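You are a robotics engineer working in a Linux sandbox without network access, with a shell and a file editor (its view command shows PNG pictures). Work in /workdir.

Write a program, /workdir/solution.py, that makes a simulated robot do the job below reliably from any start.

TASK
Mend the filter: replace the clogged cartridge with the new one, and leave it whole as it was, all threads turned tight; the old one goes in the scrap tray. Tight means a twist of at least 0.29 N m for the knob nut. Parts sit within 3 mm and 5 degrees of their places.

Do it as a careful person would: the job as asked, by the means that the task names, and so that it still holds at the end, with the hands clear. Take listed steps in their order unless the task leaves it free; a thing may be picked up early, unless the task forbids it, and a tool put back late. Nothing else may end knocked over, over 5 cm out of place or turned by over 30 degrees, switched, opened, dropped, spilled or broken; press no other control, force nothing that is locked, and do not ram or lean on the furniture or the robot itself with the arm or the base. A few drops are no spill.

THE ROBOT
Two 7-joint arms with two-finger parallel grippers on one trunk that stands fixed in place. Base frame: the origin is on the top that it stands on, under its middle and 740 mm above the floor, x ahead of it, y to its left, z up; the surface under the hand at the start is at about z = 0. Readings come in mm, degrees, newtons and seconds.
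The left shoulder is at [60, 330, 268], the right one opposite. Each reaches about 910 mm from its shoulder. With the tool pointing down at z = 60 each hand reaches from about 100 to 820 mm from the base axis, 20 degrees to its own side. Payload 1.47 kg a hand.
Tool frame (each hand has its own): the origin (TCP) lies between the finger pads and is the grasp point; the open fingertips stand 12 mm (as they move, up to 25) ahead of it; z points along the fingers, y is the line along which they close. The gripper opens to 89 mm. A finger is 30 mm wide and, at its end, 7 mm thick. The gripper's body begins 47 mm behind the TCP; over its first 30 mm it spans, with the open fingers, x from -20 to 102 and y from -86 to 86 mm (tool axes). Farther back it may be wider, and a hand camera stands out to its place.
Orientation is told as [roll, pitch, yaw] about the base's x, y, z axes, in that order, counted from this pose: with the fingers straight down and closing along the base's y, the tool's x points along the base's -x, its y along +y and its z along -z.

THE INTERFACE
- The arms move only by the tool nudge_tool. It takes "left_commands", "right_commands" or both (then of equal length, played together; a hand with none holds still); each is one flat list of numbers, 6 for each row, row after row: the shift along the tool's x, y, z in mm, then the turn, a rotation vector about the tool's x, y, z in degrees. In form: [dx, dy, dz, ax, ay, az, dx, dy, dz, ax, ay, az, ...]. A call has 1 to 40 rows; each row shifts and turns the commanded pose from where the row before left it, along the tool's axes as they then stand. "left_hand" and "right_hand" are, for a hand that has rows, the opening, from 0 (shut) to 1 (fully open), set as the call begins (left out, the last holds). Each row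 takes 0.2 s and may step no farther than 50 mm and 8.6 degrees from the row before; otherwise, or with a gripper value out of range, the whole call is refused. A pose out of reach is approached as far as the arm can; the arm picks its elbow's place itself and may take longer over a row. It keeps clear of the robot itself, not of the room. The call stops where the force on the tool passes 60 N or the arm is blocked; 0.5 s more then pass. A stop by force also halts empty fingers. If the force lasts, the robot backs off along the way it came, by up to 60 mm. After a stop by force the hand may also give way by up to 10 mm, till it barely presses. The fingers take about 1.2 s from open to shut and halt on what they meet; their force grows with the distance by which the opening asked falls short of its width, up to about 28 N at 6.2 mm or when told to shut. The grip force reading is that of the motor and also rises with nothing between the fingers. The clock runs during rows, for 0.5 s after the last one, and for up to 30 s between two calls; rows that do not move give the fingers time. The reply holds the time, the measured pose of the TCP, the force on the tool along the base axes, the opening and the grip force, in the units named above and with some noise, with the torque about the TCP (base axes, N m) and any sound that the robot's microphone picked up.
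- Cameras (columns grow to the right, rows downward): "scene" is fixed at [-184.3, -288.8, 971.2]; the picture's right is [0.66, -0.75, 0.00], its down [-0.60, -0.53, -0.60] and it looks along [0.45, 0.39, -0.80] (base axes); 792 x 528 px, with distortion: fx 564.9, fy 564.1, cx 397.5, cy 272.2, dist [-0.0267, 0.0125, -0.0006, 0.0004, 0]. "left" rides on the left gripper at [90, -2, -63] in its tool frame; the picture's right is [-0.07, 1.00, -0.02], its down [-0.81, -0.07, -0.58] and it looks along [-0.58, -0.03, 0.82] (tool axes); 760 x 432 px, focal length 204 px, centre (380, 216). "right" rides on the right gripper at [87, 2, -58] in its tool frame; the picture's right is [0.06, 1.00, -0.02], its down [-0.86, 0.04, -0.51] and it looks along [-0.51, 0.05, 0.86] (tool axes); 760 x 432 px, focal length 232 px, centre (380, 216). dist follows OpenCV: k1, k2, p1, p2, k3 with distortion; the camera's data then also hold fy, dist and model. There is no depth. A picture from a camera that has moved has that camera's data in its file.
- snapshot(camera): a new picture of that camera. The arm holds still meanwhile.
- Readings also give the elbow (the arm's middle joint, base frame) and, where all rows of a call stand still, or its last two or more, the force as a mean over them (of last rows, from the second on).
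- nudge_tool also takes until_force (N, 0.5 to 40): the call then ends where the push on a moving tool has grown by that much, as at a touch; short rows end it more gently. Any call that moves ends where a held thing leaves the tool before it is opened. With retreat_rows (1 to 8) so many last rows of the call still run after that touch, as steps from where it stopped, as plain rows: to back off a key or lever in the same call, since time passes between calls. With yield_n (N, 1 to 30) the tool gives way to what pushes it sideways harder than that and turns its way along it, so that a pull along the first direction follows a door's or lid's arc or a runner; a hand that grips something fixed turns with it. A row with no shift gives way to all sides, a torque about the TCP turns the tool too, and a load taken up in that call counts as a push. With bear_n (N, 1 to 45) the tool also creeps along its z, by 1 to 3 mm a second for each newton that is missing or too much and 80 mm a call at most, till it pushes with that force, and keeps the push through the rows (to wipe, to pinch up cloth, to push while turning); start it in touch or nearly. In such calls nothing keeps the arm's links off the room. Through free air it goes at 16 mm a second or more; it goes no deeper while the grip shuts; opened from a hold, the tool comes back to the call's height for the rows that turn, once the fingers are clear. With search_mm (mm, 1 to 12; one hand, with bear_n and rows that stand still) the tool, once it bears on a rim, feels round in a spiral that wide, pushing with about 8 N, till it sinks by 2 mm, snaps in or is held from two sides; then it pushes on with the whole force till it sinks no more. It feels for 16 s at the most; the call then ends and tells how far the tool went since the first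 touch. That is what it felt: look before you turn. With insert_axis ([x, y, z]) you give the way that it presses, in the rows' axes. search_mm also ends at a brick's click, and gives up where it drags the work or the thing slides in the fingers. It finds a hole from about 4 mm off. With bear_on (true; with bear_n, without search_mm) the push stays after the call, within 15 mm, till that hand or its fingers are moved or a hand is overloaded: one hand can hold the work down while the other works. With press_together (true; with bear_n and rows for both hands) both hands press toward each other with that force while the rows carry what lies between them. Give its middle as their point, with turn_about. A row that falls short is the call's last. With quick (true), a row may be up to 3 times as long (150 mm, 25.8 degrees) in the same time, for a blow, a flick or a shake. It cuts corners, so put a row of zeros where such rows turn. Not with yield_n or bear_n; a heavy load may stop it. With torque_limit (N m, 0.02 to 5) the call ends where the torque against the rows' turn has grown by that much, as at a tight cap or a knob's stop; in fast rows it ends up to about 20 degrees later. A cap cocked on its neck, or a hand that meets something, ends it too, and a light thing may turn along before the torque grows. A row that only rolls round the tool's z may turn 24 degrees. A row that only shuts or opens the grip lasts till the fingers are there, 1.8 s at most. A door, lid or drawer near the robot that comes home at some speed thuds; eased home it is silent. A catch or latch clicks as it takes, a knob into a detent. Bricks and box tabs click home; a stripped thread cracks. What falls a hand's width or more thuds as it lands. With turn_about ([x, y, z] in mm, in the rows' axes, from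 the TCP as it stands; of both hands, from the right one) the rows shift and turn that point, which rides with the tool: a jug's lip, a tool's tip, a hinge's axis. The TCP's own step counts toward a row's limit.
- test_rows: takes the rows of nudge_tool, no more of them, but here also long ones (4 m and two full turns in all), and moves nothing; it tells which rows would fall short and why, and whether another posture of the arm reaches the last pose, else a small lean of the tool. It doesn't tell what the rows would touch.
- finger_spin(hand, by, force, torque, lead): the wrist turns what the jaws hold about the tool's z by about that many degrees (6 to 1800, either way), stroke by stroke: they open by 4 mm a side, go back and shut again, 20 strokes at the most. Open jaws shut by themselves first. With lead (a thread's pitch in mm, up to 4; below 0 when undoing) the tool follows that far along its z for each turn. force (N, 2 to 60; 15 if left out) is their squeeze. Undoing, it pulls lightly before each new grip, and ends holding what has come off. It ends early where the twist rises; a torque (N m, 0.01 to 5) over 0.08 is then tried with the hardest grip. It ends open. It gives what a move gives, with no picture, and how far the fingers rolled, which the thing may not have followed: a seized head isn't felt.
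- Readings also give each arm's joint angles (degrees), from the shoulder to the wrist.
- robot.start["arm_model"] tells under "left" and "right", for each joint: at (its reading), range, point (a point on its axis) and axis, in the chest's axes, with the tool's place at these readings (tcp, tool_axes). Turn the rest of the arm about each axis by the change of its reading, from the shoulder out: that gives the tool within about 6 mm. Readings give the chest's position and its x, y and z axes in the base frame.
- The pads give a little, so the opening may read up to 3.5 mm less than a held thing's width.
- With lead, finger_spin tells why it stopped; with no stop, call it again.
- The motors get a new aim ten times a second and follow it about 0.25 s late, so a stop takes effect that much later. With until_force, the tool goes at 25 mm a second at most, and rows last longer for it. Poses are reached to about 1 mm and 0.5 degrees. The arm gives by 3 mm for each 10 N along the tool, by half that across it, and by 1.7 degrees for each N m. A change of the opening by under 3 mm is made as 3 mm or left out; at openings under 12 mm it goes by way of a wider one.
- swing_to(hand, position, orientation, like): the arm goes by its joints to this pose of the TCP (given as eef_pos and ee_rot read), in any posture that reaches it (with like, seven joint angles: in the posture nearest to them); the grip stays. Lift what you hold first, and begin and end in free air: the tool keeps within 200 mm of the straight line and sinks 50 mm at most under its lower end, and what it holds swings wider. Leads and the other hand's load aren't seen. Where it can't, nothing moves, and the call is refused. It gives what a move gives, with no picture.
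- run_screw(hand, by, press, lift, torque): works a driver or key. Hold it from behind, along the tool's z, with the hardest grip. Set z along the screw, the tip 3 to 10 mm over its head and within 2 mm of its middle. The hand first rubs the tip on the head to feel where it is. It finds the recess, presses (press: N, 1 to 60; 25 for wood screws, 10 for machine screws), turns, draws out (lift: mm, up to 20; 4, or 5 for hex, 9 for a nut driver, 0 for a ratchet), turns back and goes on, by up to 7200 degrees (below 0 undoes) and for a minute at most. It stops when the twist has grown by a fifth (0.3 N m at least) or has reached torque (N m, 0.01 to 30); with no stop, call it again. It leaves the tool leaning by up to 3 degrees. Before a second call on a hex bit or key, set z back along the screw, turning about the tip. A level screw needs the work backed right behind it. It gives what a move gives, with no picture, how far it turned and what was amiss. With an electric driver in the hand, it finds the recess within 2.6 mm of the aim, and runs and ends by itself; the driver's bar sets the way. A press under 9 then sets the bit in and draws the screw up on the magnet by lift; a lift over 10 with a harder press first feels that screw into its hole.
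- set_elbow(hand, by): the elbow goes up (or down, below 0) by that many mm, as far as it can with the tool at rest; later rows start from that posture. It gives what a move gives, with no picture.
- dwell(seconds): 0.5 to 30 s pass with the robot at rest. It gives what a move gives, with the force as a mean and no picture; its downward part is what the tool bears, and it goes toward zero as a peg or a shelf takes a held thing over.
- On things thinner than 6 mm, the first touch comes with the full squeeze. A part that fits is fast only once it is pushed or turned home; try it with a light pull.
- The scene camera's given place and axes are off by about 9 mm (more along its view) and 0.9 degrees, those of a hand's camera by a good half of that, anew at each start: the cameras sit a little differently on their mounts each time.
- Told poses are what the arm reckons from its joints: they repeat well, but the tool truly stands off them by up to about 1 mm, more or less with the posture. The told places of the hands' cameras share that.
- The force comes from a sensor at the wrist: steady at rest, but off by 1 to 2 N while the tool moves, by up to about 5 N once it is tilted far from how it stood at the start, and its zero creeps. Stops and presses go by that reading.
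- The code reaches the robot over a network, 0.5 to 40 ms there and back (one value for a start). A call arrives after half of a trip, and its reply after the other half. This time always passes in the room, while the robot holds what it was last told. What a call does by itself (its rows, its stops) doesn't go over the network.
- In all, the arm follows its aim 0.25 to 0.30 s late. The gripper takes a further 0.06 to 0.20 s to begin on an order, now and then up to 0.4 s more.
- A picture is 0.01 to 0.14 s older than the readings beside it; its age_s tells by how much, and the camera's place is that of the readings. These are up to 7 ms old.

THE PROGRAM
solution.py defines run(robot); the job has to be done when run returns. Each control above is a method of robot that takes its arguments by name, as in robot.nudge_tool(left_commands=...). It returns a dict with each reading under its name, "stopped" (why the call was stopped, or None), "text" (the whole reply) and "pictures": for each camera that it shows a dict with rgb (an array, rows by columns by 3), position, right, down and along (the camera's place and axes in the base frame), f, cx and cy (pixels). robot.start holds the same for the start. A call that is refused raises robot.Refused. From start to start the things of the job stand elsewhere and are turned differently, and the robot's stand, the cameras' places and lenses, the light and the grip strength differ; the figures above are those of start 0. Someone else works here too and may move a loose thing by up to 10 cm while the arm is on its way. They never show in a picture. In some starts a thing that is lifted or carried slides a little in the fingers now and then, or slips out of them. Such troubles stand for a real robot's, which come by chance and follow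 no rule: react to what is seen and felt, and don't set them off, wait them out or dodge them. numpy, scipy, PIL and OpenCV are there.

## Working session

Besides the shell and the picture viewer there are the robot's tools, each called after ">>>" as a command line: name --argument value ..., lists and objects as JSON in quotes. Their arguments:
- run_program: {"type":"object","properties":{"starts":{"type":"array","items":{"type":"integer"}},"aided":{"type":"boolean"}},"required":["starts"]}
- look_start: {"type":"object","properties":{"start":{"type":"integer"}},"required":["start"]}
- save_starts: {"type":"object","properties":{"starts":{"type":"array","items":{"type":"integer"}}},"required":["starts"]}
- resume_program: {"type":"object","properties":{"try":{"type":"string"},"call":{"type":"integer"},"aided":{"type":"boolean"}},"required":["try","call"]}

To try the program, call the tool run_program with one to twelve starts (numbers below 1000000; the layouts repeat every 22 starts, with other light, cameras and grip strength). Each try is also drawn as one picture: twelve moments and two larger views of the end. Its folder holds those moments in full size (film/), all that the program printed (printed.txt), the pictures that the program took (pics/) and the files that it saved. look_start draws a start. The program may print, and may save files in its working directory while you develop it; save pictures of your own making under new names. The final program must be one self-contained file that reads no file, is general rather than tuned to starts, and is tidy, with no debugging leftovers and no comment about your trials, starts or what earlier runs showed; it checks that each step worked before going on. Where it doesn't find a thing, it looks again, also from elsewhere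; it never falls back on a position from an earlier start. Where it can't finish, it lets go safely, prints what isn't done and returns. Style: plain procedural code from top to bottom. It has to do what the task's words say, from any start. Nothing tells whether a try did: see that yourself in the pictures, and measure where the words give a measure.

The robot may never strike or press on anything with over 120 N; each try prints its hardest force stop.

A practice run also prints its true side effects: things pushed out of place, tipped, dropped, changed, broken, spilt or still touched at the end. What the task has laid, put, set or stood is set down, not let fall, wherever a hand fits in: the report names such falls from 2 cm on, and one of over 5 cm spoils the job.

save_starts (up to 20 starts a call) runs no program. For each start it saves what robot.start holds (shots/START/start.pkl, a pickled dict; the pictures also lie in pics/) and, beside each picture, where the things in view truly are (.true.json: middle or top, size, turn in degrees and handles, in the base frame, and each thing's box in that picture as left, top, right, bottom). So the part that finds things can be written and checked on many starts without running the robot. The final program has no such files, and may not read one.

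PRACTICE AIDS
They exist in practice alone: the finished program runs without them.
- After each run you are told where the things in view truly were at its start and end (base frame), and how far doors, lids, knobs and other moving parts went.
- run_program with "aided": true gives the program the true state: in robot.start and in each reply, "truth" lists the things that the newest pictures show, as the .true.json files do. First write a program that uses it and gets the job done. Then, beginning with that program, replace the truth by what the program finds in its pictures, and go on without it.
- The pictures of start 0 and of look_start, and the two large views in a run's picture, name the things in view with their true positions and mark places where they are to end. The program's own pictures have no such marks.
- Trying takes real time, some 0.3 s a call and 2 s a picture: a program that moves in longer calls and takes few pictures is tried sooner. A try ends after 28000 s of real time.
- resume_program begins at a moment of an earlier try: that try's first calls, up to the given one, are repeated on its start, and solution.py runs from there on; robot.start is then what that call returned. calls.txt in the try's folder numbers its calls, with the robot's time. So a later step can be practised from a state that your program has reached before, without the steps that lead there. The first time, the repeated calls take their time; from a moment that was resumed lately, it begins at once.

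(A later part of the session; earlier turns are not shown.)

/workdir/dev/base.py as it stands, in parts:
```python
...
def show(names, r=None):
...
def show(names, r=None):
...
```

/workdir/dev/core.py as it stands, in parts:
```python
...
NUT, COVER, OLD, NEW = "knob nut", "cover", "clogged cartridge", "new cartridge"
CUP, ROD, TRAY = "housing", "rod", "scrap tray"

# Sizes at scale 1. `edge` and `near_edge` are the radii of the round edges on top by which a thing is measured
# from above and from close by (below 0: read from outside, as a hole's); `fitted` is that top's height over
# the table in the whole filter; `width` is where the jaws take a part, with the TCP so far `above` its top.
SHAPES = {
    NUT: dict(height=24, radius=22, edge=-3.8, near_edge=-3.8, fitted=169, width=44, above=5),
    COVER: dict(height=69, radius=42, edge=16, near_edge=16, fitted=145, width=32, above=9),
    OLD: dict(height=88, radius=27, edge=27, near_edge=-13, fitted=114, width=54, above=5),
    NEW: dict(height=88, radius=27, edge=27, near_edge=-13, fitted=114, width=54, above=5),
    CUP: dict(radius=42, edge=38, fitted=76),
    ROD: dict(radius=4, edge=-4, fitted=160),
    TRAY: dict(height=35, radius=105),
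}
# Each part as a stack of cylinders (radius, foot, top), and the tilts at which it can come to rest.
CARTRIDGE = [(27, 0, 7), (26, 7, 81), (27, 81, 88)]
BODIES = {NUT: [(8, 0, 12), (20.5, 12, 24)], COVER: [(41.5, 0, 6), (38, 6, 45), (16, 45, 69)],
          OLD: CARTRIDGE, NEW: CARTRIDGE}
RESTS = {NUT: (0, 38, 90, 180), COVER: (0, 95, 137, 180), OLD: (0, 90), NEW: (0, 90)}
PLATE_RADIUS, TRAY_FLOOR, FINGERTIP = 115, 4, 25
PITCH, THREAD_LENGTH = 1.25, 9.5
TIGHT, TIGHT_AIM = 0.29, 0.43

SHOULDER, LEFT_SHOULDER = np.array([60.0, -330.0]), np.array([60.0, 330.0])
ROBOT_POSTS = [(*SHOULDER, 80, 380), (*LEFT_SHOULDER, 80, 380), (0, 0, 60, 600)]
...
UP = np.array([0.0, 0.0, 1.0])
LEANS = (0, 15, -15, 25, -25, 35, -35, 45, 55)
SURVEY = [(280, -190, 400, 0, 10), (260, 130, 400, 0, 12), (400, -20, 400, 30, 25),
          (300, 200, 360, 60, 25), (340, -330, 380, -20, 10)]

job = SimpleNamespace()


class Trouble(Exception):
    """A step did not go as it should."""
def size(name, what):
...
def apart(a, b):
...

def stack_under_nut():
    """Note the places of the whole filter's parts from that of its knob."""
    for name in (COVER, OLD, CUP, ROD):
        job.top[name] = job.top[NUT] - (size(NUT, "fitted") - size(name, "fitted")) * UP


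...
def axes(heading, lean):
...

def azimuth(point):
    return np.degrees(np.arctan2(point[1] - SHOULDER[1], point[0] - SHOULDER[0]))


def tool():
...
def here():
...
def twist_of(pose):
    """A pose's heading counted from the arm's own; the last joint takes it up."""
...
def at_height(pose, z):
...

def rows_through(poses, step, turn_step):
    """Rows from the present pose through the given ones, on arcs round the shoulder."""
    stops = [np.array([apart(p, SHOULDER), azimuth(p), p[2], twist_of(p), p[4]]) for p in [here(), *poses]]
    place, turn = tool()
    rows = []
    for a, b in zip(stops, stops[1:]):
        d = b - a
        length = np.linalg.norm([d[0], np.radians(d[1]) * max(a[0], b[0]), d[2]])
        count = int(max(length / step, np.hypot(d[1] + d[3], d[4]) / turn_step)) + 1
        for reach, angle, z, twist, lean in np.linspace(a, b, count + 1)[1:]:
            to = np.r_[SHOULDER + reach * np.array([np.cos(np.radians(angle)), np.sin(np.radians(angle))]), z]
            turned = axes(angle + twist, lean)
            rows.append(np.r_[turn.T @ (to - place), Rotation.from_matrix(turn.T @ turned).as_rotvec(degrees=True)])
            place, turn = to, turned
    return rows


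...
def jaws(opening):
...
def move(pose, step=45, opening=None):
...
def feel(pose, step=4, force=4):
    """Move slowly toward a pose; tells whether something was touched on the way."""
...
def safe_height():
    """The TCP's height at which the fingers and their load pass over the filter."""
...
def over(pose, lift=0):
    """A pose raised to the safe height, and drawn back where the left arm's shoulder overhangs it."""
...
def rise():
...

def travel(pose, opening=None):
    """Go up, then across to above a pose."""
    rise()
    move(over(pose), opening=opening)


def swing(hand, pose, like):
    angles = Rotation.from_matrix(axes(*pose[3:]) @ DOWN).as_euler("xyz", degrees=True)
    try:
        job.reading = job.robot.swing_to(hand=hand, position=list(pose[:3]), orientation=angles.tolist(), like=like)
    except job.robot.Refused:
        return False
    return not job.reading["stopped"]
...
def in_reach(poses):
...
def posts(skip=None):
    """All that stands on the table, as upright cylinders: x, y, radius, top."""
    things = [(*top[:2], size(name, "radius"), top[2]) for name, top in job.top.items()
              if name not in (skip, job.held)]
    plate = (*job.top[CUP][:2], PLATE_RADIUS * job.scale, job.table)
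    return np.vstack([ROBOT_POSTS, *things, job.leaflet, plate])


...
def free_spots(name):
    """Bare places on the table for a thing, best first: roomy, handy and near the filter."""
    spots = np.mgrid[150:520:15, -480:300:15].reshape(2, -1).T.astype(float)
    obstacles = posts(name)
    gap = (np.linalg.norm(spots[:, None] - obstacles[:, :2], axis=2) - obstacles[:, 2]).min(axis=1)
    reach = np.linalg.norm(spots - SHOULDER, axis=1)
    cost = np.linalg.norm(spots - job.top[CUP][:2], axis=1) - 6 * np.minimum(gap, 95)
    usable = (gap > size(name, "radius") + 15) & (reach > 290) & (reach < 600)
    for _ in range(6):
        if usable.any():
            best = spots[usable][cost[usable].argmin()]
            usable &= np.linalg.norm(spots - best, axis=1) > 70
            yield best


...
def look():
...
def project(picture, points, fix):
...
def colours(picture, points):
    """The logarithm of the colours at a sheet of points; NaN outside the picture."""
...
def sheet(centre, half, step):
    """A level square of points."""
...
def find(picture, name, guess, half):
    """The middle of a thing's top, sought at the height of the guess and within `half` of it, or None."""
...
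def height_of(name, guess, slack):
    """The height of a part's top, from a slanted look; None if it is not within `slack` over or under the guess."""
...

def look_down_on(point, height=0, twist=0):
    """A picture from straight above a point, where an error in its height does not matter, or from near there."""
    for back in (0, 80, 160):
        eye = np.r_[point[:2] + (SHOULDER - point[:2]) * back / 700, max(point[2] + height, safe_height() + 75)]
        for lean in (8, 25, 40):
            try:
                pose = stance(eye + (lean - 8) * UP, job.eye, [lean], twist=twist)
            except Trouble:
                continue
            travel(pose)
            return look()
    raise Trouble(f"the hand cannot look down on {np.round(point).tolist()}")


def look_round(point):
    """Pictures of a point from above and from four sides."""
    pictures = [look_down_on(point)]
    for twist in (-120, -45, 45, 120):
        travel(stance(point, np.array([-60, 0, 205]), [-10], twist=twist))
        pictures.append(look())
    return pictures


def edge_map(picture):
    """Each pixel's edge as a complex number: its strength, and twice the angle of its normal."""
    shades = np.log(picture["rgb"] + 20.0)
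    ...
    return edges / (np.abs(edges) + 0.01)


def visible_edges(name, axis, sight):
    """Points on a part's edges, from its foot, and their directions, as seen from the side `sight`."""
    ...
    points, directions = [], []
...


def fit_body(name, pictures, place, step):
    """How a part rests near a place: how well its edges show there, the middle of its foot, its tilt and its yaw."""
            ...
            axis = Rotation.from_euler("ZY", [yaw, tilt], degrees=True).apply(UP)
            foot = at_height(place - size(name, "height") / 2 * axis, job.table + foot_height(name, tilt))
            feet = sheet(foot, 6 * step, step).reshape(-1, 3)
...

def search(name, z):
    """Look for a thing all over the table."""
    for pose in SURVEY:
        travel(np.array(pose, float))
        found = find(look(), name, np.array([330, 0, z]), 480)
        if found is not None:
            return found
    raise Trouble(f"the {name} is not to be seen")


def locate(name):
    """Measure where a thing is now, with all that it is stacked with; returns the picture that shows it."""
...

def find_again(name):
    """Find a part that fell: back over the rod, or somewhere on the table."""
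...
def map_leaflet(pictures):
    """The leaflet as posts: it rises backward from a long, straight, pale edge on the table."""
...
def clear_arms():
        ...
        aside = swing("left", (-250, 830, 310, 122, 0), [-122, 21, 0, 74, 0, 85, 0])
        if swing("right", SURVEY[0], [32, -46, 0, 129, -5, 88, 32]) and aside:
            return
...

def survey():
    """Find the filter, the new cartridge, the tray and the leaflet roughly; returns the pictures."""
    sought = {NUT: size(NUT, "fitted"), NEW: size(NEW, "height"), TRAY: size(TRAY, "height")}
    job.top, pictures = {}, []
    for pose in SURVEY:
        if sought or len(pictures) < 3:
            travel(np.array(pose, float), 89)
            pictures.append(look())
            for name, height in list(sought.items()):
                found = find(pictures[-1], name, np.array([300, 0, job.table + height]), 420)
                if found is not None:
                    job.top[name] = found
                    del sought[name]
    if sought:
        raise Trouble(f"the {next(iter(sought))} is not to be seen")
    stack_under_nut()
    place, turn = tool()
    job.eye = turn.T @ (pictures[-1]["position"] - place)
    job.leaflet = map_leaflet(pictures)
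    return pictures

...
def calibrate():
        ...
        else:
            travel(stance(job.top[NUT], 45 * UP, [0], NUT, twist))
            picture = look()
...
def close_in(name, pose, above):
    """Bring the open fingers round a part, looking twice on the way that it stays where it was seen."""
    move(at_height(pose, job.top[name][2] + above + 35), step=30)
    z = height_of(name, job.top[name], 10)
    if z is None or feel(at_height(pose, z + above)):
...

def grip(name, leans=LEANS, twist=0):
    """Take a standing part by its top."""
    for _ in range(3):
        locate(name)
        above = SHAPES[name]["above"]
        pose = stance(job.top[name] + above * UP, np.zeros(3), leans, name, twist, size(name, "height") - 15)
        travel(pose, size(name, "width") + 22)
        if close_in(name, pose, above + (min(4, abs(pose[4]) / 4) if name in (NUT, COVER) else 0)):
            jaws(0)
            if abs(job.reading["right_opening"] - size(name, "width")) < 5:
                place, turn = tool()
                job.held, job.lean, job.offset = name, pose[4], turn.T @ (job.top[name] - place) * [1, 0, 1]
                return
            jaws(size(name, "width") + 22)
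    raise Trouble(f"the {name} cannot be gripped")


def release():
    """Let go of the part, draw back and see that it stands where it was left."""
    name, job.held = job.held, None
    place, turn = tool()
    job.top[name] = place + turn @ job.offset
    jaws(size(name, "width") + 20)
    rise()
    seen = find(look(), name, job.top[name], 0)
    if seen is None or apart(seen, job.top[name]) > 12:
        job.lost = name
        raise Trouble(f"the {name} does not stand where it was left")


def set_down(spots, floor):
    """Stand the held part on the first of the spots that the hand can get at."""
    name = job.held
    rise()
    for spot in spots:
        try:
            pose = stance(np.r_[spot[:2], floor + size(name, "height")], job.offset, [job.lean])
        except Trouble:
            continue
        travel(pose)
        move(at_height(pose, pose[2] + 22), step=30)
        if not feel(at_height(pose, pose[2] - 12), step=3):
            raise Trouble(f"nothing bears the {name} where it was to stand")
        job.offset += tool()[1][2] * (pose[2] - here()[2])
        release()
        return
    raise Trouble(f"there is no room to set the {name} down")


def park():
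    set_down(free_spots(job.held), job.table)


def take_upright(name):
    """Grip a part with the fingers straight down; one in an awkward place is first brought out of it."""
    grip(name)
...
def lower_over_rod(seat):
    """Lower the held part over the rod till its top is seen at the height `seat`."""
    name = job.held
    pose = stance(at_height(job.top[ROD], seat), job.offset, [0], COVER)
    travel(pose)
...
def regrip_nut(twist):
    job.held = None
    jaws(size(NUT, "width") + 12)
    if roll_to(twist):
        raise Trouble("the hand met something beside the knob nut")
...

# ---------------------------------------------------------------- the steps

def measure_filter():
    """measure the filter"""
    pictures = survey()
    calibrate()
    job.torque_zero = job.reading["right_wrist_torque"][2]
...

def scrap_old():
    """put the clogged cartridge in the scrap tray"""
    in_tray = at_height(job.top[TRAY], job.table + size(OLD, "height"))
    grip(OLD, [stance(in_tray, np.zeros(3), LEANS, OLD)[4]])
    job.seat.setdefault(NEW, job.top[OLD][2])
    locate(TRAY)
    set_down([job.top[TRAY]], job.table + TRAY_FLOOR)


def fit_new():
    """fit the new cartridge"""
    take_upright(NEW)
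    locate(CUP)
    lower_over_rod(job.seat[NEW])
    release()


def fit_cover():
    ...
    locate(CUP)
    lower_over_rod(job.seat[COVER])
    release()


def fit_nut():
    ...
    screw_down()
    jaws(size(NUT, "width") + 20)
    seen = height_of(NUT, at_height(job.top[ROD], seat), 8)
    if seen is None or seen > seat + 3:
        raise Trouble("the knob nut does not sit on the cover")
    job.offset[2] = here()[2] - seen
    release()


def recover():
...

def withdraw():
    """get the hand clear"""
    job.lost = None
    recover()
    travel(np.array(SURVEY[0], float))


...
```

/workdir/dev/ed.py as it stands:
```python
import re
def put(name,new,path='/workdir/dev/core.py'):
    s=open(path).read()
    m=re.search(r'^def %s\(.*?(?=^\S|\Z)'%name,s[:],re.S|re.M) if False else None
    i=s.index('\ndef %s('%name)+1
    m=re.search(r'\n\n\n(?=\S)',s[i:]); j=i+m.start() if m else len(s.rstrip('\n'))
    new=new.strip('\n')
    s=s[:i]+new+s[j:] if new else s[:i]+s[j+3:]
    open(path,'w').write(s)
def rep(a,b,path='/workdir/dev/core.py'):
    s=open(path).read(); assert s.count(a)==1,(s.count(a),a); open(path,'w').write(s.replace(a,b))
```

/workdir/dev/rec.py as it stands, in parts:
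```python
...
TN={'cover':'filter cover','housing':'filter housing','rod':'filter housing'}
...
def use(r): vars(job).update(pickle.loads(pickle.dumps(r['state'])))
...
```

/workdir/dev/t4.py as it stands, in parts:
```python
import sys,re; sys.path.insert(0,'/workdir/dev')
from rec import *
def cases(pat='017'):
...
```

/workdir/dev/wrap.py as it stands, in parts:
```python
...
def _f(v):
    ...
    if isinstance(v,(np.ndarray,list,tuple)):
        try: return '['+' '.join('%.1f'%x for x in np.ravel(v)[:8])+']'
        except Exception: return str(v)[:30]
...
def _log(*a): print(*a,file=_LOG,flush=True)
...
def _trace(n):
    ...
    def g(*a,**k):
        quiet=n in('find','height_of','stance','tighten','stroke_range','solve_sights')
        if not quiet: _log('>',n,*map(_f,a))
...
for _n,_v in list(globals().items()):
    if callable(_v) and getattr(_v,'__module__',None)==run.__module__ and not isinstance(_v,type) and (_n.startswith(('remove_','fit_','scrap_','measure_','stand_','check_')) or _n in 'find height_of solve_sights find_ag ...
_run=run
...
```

```bash
cd /workdir && python3 - <<'E'
import sys,re; sys.path.insert(0,'/workdir/dev')
from ed import *
for f in ('edge_map','visible_edges','fit_body','foot_height','changes','look_round','find_again'): put(f,'')
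s=open('dev/core.py').read()
i=s.index('# Sizes at scale 1'); j=s.index('PLATE_RADIUS,')
s=s[:i]+'''# Sizes at scale 1. `edge` and `near_edge` are the radii of the round edges on top by which a thing is measured
# from above and from close by (below 0: read from outside, as a hole's); `fitted` is that top's height over
# the table in the whole filter. The jaws take a standing part where it has its `width`, with the TCP so far
# `above` its top, and a fallen one at its `waist`, with the TCP so far `behind` its axis.
CARTRIDGE = dict(height=88, radius=27, edge=27, near_edge=-13, fitted=114, width=54, above=5, waist=44, behind=10)
SHAPES = {
    NUT: dict(height=24, radius=22, edge=-3.8, near_edge=-3.8, fitted=169, width=44, above=5, waist=18, behind=19),
    COVER: dict(height=69, radius=42, edge=16, near_edge=16, fitted=145, width=32, above=9, waist=28, behind=8),
    OLD: CARTRIDGE,
    NEW: CARTRIDGE,
    CUP: dict(radius=42, edge=38, fitted=76),
    ROD: dict(radius=4, edge=-4, fitted=160),
    TRAY: dict(height=35, radius=105),
}
# Each part as a stack of cylinders (radius, foot, top), and the tilts at which it can come to rest.
CAPPED_TUBE = [(27, 0, 7), (26, 7, 81), (27, 81, 88), (13, 0, 88)]
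BODIES = {NUT: [(8, 0, 12), (20.5, 12, 24), (3.8, 0, 24)], COVER: [(41.5, 0, 6), (38, 6, 45), (16, 45, 69)],
          OLD: CAPPED_TUBE, NEW: CAPPED_TUBE}
RESTS = {NUT: (0, 90, 38, 180), COVER: (0, 95, 137, 180), OLD: (0, 90), NEW: (0, 90)}
'''+s[j:]
open('dev/core.py','w').write(s)
rep('''          (300, 200, 360, 60, 25), (340, -330, 380, -20, 10)]
''','''                   (300, 200, 360, 60, 25), (340, -330, 380, -20, 10)], float)
''')
rep("SURVEY = [(280","SURVEY = np.array([(280")
put('rows_through','''
def path(poses, step, turn_step):
    """Poses in small steps from the present one through the given ones, on arcs round the shoulder."""
    stops = [np.array([apart(p, SHOULDER), azimuth(p), p[2], twist_of(p), p[4]]) for p in [here(), *poses]]
    for a, b in zip(stops, stops[1:]):
        d = b - a
        length = np.linalg.norm([d[0], np.radians(d[1]) * max(a[0], b[0]), d[2]])
        count = int(max(length / step, np.hypot(d[1] + d[3], d[4]) / turn_step)) + 1
        for reach, angle, z, twist, lean in np.linspace(a, b, count + 1)[1:]:
            yield np.r_[SHOULDER + reach * direction(90, angle)[:2], z, angle + twist, lean]


def rows_through(poses, step, turn_step):
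    place, turn = tool()
    rows = []
    for pose in path(poses, step, turn_step):
        to, turned = pose[:3], axes(*pose[3:])
        rows.append(np.r_[turn.T @ (to - place), Rotation.from_matrix(turn.T @ turned).as_rotvec(degrees=True)])
        place, turn = to, turned
    return rows
''')
rep('''def azimuth(point):''','''def direction(tilt, yaw):
    return Rotation.from_euler("ZY", [yaw, tilt], degrees=True).apply(UP)


def azimuth(point):''')
put('travel','''
def travel(pose, opening=None):
    """Go up, then across to above a pose; where the leaflet is in the way, go over it."""
    rise()
    for lift in range(0, 121, 30):
        way = [over(here(), lift), over(pose, lift)]
        crossing = [p for p in path(way, 20, 10) if p[2] > safe_height() + lift - 1]
        if all(room(p, job.leaflet, job.held) > 5 for p in crossing):
            break
    for stop in [*way, over(pose)] if lift else [over(pose)]:
        move(stop, opening=opening)
''')
put('room','''
def room(pose, obstacles, load=None):
    """The least distance between the hand with its load, taken as a set of balls, and the obstacles."""
    balls = np.array([(0, 42, 8, 15), (0, 52, -20, 20), (0, 65, -65, 22), (82, 25, -70, 24),
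                      (0, 0, -120, 50), (0, 0, -190, 50), (0, 0, -260, 55)], float)
    balls = np.vstack([balls, balls[:4] * [1, -1, 1, 1]])
    if load:
        balls = np.vstack([balls, [0, 0, size(load, "height") - 15, size(load, "radius") + 5]])
    centres = pose[:3] + balls[:, :3] @ axes(*pose[3:]).T
    beside = np.linalg.norm(centres[:, None, :2] - obstacles[:, :2], axis=2) - obstacles[:, 2]
    above = centres[:, 2:] - obstacles[:, 3]
    return (np.hypot(np.maximum(beside, 0), np.maximum(above, 0)) - balls[:, 3:]).min(initial=np.inf)
''')
put('stance','''
def stance(point, anchor, leans, skip=None, twist=0, lift=0, margins=(5,), headings=None):
    """A pose in reach and with room round the hand that brings `anchor` (tool axes) to a point, or None.

    The first margin and lean that work are taken, with a twist near the given one; the thing `skip` is no
    obstacle, and the hand must be able to go up from there to `lift` over its safe height.
    """
    obstacles = posts(skip)
    for margin in margins:
        for lean in leans:
            choices = []
            for heading in headings or azimuth(point) + np.arange(-135, 136, 15):
                pose = np.r_[point - axes(heading, lean) @ anchor, heading, lean]
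                gap = room(pose, obstacles)
                if gap > margin and abs(twist_of(pose)) < 150:
                    choices.append((abs(twist_of(pose) - twist) / 20 - min(gap, 20), pose))
            for _, pose in sorted(choices, key=lambda choice: choice[0]):
                if in_reach([over(here()), over(pose), at_height(pose, pose[2] + 35), pose, over(pose, lift)]):
                    return pose
    return None


def stance_at(name, point, anchor, leans, **options):
    """As `stance`, for work on a thing, where a tight place has to do."""
    pose = stance(point, anchor, leans, name, margins=(5, -10, -25), **options)
    if pose is None:
        raise Trouble(f"the hand cannot get at the {name}")
    return pose
''')
rep("""    plate = (*job.top[CUP][:2], PLATE_RADIUS * job.scale, job.table)
    return np.vstack([ROBOT_POSTS, *things, job.leaflet, plate])""","""    return np.vstack([ROBOT_POSTS, *things, job.leaflet])""")
rep("    obstacles = posts(name)\n    gap","    obstacles = np.vstack([posts(name), [*job.top[CUP][:2], PLATE_RADIUS * job.scale, job.table]])\n    gap")
put('look_down_on','''
def look_down_on(point, height=0, twist=0):
    """A picture from straight above a point, where an error in its height does not matter, or from near there."""
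    for back in (0, 80, 160):
        eye = np.r_[point[:2] + (SHOULDER - point[:2]) * back / 700, max(point[2] + height, safe_height() + 75)]
        for lean in (8, 25, 40):
            pose = stance(eye + (lean - 8) * UP, job.eye, [lean], twist=twist)
            if pose is not None:
                travel(pose)
                return look()
    raise Trouble(f"the hand cannot look down on {np.round(point).tolist()}")


def sweep():
    """Pictures of the whole table from high up."""
    for pose in SURVEY:
        travel(pose)
        yield look()
''')
put('search','''
def search(name, z):
    """Look for a thing all over the table."""
    for picture in sweep():
        found = find(picture, name, np.array([330, 0, z]), 480)
        if found is not None:
            return found
    raise Trouble(f"the {name} is not to be seen")
''')
put('survey','''
def survey():
    """Find the filter, the new cartridge, the tray and the leaflet roughly."""
    job.top, job.survey = {}, list(sweep())
    for name, height in ((NUT, "fitted"), (NEW, "height"), (TRAY, "height")):
        for picture in job.survey:
            found = find(picture, name, np.array([300, 0, job.table + size(name, height)]), 420)
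            if found is not None:
                job.top[name] = found
                break
        else:
            raise Trouble(f"the {name} is not to be seen")
    stack_under_nut()
    place, turn = tool()
    job.eye = turn.T @ (job.survey[-1]["position"] - place)
    job.leaflet = map_leaflet(job.survey[:3])
''')
rep("    pictures = survey()\n","    survey()\n")
rep("    job.leaflet = map_leaflet(pictures)\n","    job.leaflet = map_leaflet(job.survey[:3])\n")
rep("travel(stance(job.top[NUT], 45 * UP, [0], NUT, twist))","travel(stance_at(NUT, job.top[NUT], 45 * UP, [0], twist=twist))")
rep('''        if swing("right", SURVEY[0], [32, -46, 0, 129, -5, 88, 32]) and aside:''','''        if swing("right", SURVEY[0], WORKING_POSTURE) and aside:''')
rep("\njob = Simple","WORKING_POSTURE = [32, -46, 0, 129, -5, 88, 32]\n\njob = Simple")
rep("z = height_of(name, job.top[name], 10)","z = height_of(name, job.top[name], 12)")
put('grip','''
def grip(name, leans=LEANS, twist=0):
    """Take a standing part by its top."""
    job.lost = name
    for _ in range(3):
        locate(name)
        above = SHAPES[name]["above"]
        pose = stance_at(name, job.top[name] + above * UP, 0 * UP, leans, twist=twist, lift=size(name, "height") - 15)
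        travel(pose, size(name, "width") + 22)
        if close_in(name, pose, above + (min(4, abs(pose[4]) / 4) if name in (NUT, COVER) else 0)):
            jaws(0)
            if abs(job.reading["right_opening"] - size(name, "width")) < 5:
                place, turn = tool()
                job.lost, job.held, job.lean = None, name, pose[4]
                job.offset = turn.T @ (job.top[name] - place) * [1, 0, 1]
                return
            jaws(size(name, "width") + 22)
    raise Trouble(f"the {name} cannot be gripped")
''')
put('release','''
def release():
    """Let go of the held part and draw back."""
    name, job.held = job.held, None
    place, turn = tool()
    job.top[name] = place + turn @ job.offset
    jaws(job.reading["right_opening"] + 20)
    rise()


def check_standing(name):
    """See that a part stands where it was left."""
    seen = find(look(), name, job.top[name], 0)
    if seen is None or apart(seen, job.top[name]) > 12:
        job.lost = name
        raise Trouble(f"the {name} does not stand where it was left")
''')
put('set_down','''
def set_down(spots, floor):
    """Set the held part on the first of the spots that the hand can get at."""
    name = job.held
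    rise()
    for spot in spots:
        pose = stance(at_height(spot, floor + size(name, "height")), job.offset, [job.lean])
        if pose is not None:
            travel(pose)
            move(at_height(pose, pose[2] + 22), step=30)
            if not feel(at_height(pose, pose[2] - 12), step=3):
                raise Trouble(f"nothing bears the {name} where it was to stand")
            job.offset += tool()[1][2] * (pose[2] - here()[2])
            release()
            return
    raise Trouble(f"there is no room to set the {name} down")
''')
put('park','''
def park():
    name = job.held
    set_down(free_spots(name), job.table)
    check_standing(name)
''')
rep("pose = stance(at_height(job.top[ROD], seat), job.offset, [0], COVER)","pose = stance_at(ROD, at_height(job.top[ROD], seat), job.offset, [0])")
rep('''# ---------------------------------------------------------------- the steps
''','''# ---------------------------------------------------------------- fallen parts

def edge_map(picture):
    """Each pixel's edge as a complex number: its strength, and twice the angle of its normal."""
    shades = np.log(picture["rgb"] + 20.0)
    across, down = (ndimage.gaussian_filter(shades, (1, 1, 0), order) for order in ((0, 1, 0), (1, 0, 0)))
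    edges = ndimage.gaussian_filter(((across + 1j * down) ** 2).sum(axis=2), 0.7)
    return edges / (np.abs(edges) + 0.01)


def visible_edges(name, axis, sight):
    """Points on a part's edges, counted from its foot, and their directions, as seen from the side `sight`."""
    body = np.array(BODIES[name]) * job.scale
    side = np.cross(axis, sight) / np.linalg.norm(np.cross(axis, sight))
    spokes = Rotation.from_rotvec(np.arange(0, 360, 18)[:, None] * axis, degrees=True).apply(side)
    points, runs = [], []
    for radius, foot, top in body:
        rim, line = radius * spokes, np.arange(foot + 3, top, 6)[:, None] * axis
        points += [rim + foot * axis, rim + top * axis, line + radius * side, line - radius * side]
        runs += [np.cross(axis, spokes)] * 2 + [np.tile(axis, (len(line), 1))] * 2
    points, runs = np.vstack(points), np.vstack(runs)
    nearer = points[:, None] + np.array([2, 5, 10, 20, 35])[:, None] * sight / np.linalg.norm(sight)
    along, out = (nearer @ axis)[..., None], np.linalg.norm(np.cross(nearer, axis), axis=2)[..., None]
    hidden = ((out < body[:, 0]) & (body[:, 1] < along) & (along < body[:, 2])).any(axis=(1, 2))
    return points[~hidden], runs[~hidden]


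def foot_height(name, tilt):
    """How high the middle of a tilted part's foot is over what it rests on."""
    sin, _, cos = direction(tilt, 0)
    return job.scale * max(radius * sin - level * cos for radius, *levels in BODIES[name] for level in levels)


def fit_body(name, views, place, step):
    """How a part rests near a place: how well its edges show there, its waist's middle, its tilt and its yaw."""
    raised = apart(place, job.top[CUP]) < PLATE_RADIUS or apart(place, job.top[TRAY]) < size(TRAY, "radius")
    floors = job.table + np.array([0, 4, 8] if raised else [0])
    fits = []
    for tilt in RESTS[name]:
        for yaw in range(0, 360, 3 * step if tilt % 180 else 360):
            axis = direction(tilt, yaw)
            waist = size(name, "waist") * axis
            foot = at_height(place - waist, foot_height(name, tilt))
            feet = np.vstack([sheet(foot + floor * UP, 6 * step, step).reshape(-1, 3) for floor in floors])
            score = np.zeros(len(feet))
            for picture, edges in views:
                points, runs = visible_edges(name, axis, picture["position"] - foot)
                runs = project(picture, foot + points + runs, job.fix) - project(picture, foot + points, job.fix)
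                pixels = project(picture, feet[:, None] + points, job.fix)
                seen = ndimage.map_coordinates(edges, [pixels[..., 1], pixels[..., 0]], order=0)
                score += np.maximum(0, -(seen * np.exp(-2j * np.angle(runs @ [1, 1j]))).real).mean(axis=1)
            fits.append((score.max() / len(views), feet[score.argmax()] + waist, tilt, yaw))
    return max(fits, key=lambda fit: fit[0])


def likely_places(name):
    """Where to look for a fallen part: where it was last, then where the table has changed and it may show."""
    yield at_height(job.top[name], job.table + 20)
    views = [(picture, edge_map(picture)) for picture in sweep()]
    points = sheet([330, 0, job.table + 20], 560, 4)
    changes = [colours(now, points) - colours(then, points) for then, (now, _) in zip(job.survey, views)]
    changes = np.linalg.norm([change - np.nanmedian(change, axis=(0, 1)) for change in changes], axis=3)
    change = ndimage.gaussian_filter(np.nan_to_num(np.sort(changes, axis=0)[:2].mean(axis=0)).clip(0, 0.6), 3)
    change[(np.linalg.norm(points[..., :2] - SHOULDER, axis=2) > 800) | (points[..., 0] < -30)] = 0
    fits = []
    for _ in range(20):
        place = points[np.unravel_index(change.argmax(), change.shape)]
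        change[np.linalg.norm(points - place, axis=2) < 40] = 0
        fits.append(fit_body(name, views, place, 5))
    known = [job.top[other] for other in (*BODIES, CUP) if other != name]
    for score, place, _, _ in sorted(fits, key=lambda fit: -fit[0]):
        if score > 0.2 and len(known) < 8 and all(apart(place, other) > 35 for other in known):
            known.append(place)
            yield place


def find_fallen(name):
    """Measure a fallen part from all sides; returns its waist's middle, its tilt and its yaw."""
    for place in likely_places(name):
        views = []
        for lean, twist in ((30, 0), (-10, -120), (-10, -45), (-10, 45), (-10, 120)):
            pose = stance(place, np.array([-60, 0, 205]), [lean, 10], twist=twist)
            if pose is not None:
                travel(pose)
                picture = look()
                views.append((picture, edge_map(picture)))
        if len(views) > 2:
            for step in (5, 2, 2):
                score, place, tilt, yaw = fit_body(name, views, place, step)
            if score > 0.4:
                return place, tilt, yaw
    raise Trouble(f"the {name} is not to be seen")


def turning_grip(name, waist, tilt, yaw):
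    """A pose in which to take a fallen part, the lean at which to set it down, and the tilt that it then has.

    It is turned one rest toward upright, or, where the hand has no room for that, only moved.
    """
    anchor = SHAPES[name]["behind"] * UP
    on_side = RESTS[name][1]
    for goal, margin in ((on_side if tilt > on_side else 0, 5), (tilt, 5), (tilt, -25)):
        for heading, turn in ((yaw, tilt - goal), (yaw + 180, goal - tilt)):
            leans = [lean for lean in (0, 20, -20, 40, -30, 60, -35) if -35 <= lean + turn <= 60]
            pose = stance(waist, anchor, leans, name, lift=60, margins=[margin], headings=[heading] * (tilt < 180))
            if pose is not None:
                return pose, pose[4] + turn, goal
    raise Trouble(f"the hand cannot get at the fallen {name}")


def turn_over(name, waist, tilt, yaw):
    """Take a fallen part across its axis, tip it with the hand and set it on a bare spot."""
    pose, lean, goal = turning_grip(name, waist, tilt, yaw)
    width = 2 * BODIES[name][1][0] * job.scale
    travel(pose, width + 20)
    move(at_height(pose, pose[2] + 60), step=30)
    if feel(pose):
        move(at_height(pose, here()[2] + 3))
    jaws(0)
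    if abs(job.reading["right_opening"] - width) > 8:
        jaws(width + 20)
        return
    job.held, job.lean = name, lean
    waist_height = foot_height(name, goal) + size(name, "waist") * direction(goal, 0)[2]
    job.offset = SHAPES[name]["behind"] * UP + axes(0, lean)[2] * (size(name, "height") - waist_height)
    set_down(free_spots(name), job.table)


def find_again(name):
    """Find a part that went astray, over the rod or on the table, and stand it up if it has fallen over."""
    jaws(89)
    seat = at_height(job.top[ROD], job.table + size(name, "fitted"))
    found = find(look_down_on(seat), name, seat, 0)
    if found is not None and apart(found, seat) < 8:
        job.top[name] = found
        return
    for _ in range(5):
        waist, tilt, yaw = find_fallen(name)
        job.top[name] = at_height(waist, waist[2] - size(name, "waist") + size(name, "height"))
        if tilt == 0 or name == OLD and in_tray(OLD):
            return
        turn_over(name, waist, tilt, yaw)
        jaws(89)
    raise Trouble(f"the {name} cannot be stood up")


# ---------------------------------------------------------------- the steps
''')
rep('''def stack_under_nut():''','''def in_tray(name):
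    return apart(job.top[name], job.top[TRAY]) < 45


def stack_under_nut():''')
put('scrap_old','''
def scrap_old():
    """put the clogged cartridge in the scrap tray"""
    if not in_tray(OLD):
        top = at_height(job.top[TRAY], job.table + size(OLD, "height"))
        grip(OLD, [stance_at(TRAY, top, 0 * UP, LEANS)[4]])
        job.seat.setdefault(NEW, job.top[OLD][2])
        locate(TRAY)
        set_down([job.top[TRAY], job.top[TRAY] + 20 * direction(90, azimuth(top))], job.table + TRAY_FLOOR)
        check_standing(OLD)
''')
rep("    lower_over_rod(job.seat[NEW])\n    release()\n","    lower_over_rod(job.seat[NEW])\n    release()\n    check_standing(NEW)\n")
rep("    lower_over_rod(job.seat[COVER])\n    release()\n","    lower_over_rod(job.seat[COVER])\n    release()\n    check_standing(COVER)\n")
rep("    job.offset[2] = here()[2] - seen\n    release()\n","    job.offset[2] = here()[2] - seen\n    release()\n    check_standing(NUT)\n")
rep('jaws(size(NUT, "width") + 20)\n    seen','jaws(size(NUT, "width") + 12)\n    seen')
put('recover','''
def empty_hand():
    """Leave a nut that is on the rod there, set any other held part down, and draw back."""
    job.lost = job.held or job.lost
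    if job.held == NUT and apart(here(), job.top[ROD]) < 8 and here()[2] - job.offset[2] < job.top[ROD][2] + 19:
        release()
    elif job.held:
        set_down(free_spots(job.held), job.table)
    rise()


def recover():
    """Get back to a state from which a step can be begun anew."""
    empty_hand()
    if job.lost:
        find_again(job.lost)
        job.lost = None
''')
put('withdraw','''
def withdraw():
    """get the hand clear"""
    empty_hand()
    travel(SURVEY[0])
''')
rep("'find height_of solve_sights find_again stance","'find_fallen turning_grip turn_over find height_of solve_sights find_again stance",'dev/wrap.py')
rep("quiet=n in('find',","quiet=n in('find_fallen','turning_grip','find',",'dev/wrap.py')
rep("for x in np.ravel(v)[:8])","for x in np.hstack(v)[:8])",'dev/wrap.py')
E
cat > dev/t5.py <<'E'
from t4 import *
import time
for run,name,far,near in sorted(cases(),key=lambda c:c[1]):
    if name not in eval(sys.argv[1]): continue
    o=near[-1]['truth'][TN.get(name,name)]; c=np.array(o['centre']); use(far[0])
    P=[(r['pic'],edge_map(r['pic'])) for r in near]; p=c+[15,-17,0]
    for st in (5,2,2): b=fit_body(name,P,p,st); p=b[1]
    R=RESTS[name]; RESTS[name]=[x for x in R if x!=b[2]]; s=fit_body(name,P,p,2)[0]; RESTS[name]=R
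    print(name[:3],o['tilt'],'%d %.2f/%.2f %.0f;'%(b[2],b[0],s,apart(p,c)),end=' ')
E
cd dev; python3 t5.py "(NUT,COVER)" > /tmp/a.txt & python3 t5.py "(OLD,NEW)" > /tmp/b.txt; wait; cat /tmp/a.txt /tmp/b.txt
```

```text
cov 0 0 0.53/0.21 0; cov 0 0 0.65/0.29 0; cov 0 0 0.70/0.29 0; cov 137 137 0.50/0.29 2; cov 137 137 0.47/0.28 2; cov 0 0 0.59/0.26 2; cov 0 0 0.67/0.22 0; cov 143 137 0.47/0.31 1; kno 90 90 0.55/0.35 6; kno 180 180 0.48/0.39 2; kno 0 0 0.57/0.46 0; kno 0 0 0.72/0.45 0; kno 180 180 0.61/0.51 0; kno 0 0 0.64/0.46 0; kno 0 0 0.63/0.53 3; kno 180 180 0.57/0.48 0; kno 180 180 0.55/0.46 0; kno 35 38 0.55/0.45 2; clo 90 90 0.59/0.25 0; clo 90 90 0.42/0.21 0; clo 90 90 0.61/0.19 1; clo 90 90 0.65/0.19 0; clo 90 90 0.58/0.26 0; clo 90 90 0.55/0.21 1; clo 90 90 0.53/0.21 0; clo 90 90 0.63/0.26 1; clo 90 90 0.64/0.21 0; clo 90 90 0.48/0.21 1; new 90 90 0.63/0.22 0; new 90 90 0.51/0.21 3; new 90 90 0.52/0.23 1; new 90 90 0.65/0.27 0; new 90 90 0.61/0.24 1; new 90 90 0.56/0.21 2; new 90 90 0.57/0.28 2; new 90 90 0.58/0.21 2; 
```

```bash
cd /workdir && sed -i 's/if score > 0.4:/if score > 0.36:/' dev/core.py && cat > dev/x3.py <<'E'


_G=grip; _PLAN=[]; _RNG=[]
def grip(name,*a,**k):
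    _G(name,*a,**k)
    if not _RNG:
        _RNG.append(np.random.default_rng(SEED+int(abs(job.robot.start['right_eef_pos'][0])*10)))
        _PLAN.extend(_RNG[0].choice(['remove_cover','scrap_old','fit_new','fit_cover','fit_nut'],2,replace=False,p=[.15,.1,.2,.1,.45]))
    rng=_RNG[0]
    step=next((f.name for f in _tb.extract_stack() if f.name in _PLAN),None)
    if step:
        _PLAN.remove(step); rise()
        leans=[0,8,35,55] if name!=COVER else [55,60]
        pose = stance(np.r_[next(free_spots(name)), job.table + size(name,'height') + rng.uniform(40, 110)], job.offset, [rng.choice(leans),0], twist=rng.uniform(-120, 120))
        travel(pose); move(pose); _log('INJECT',name); jaws(89); jaws(0)
E
(cat dev/core.py dev/wrap.py dev/x3.py; echo SEED=1) > solution.py
cat > dev/sum.sh <<'E'
#!/bin/bash
for d in runs/$1_*; do echo "== $d"; grep -e INJECT -e '< find_fallen' -e '< turning_grip' -e '^! \(remove\|fit_\|scrap\|measure\|recover\)' -e 'MOVED leaflet' -e 'MOVED scrap' -e 'stops so far' -e 'REFUSED' $d/log.txt | sed -e 's/ cartridge//g; s/knob //g; s/< turning_grip .* ->/   grip/; s/< find_fallen//; s/\.[0-9]//g' | cut -c1-110 | head -${2:-14}; done
E
chmod +x dev/sum.sh
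```

```text
(no output)
```

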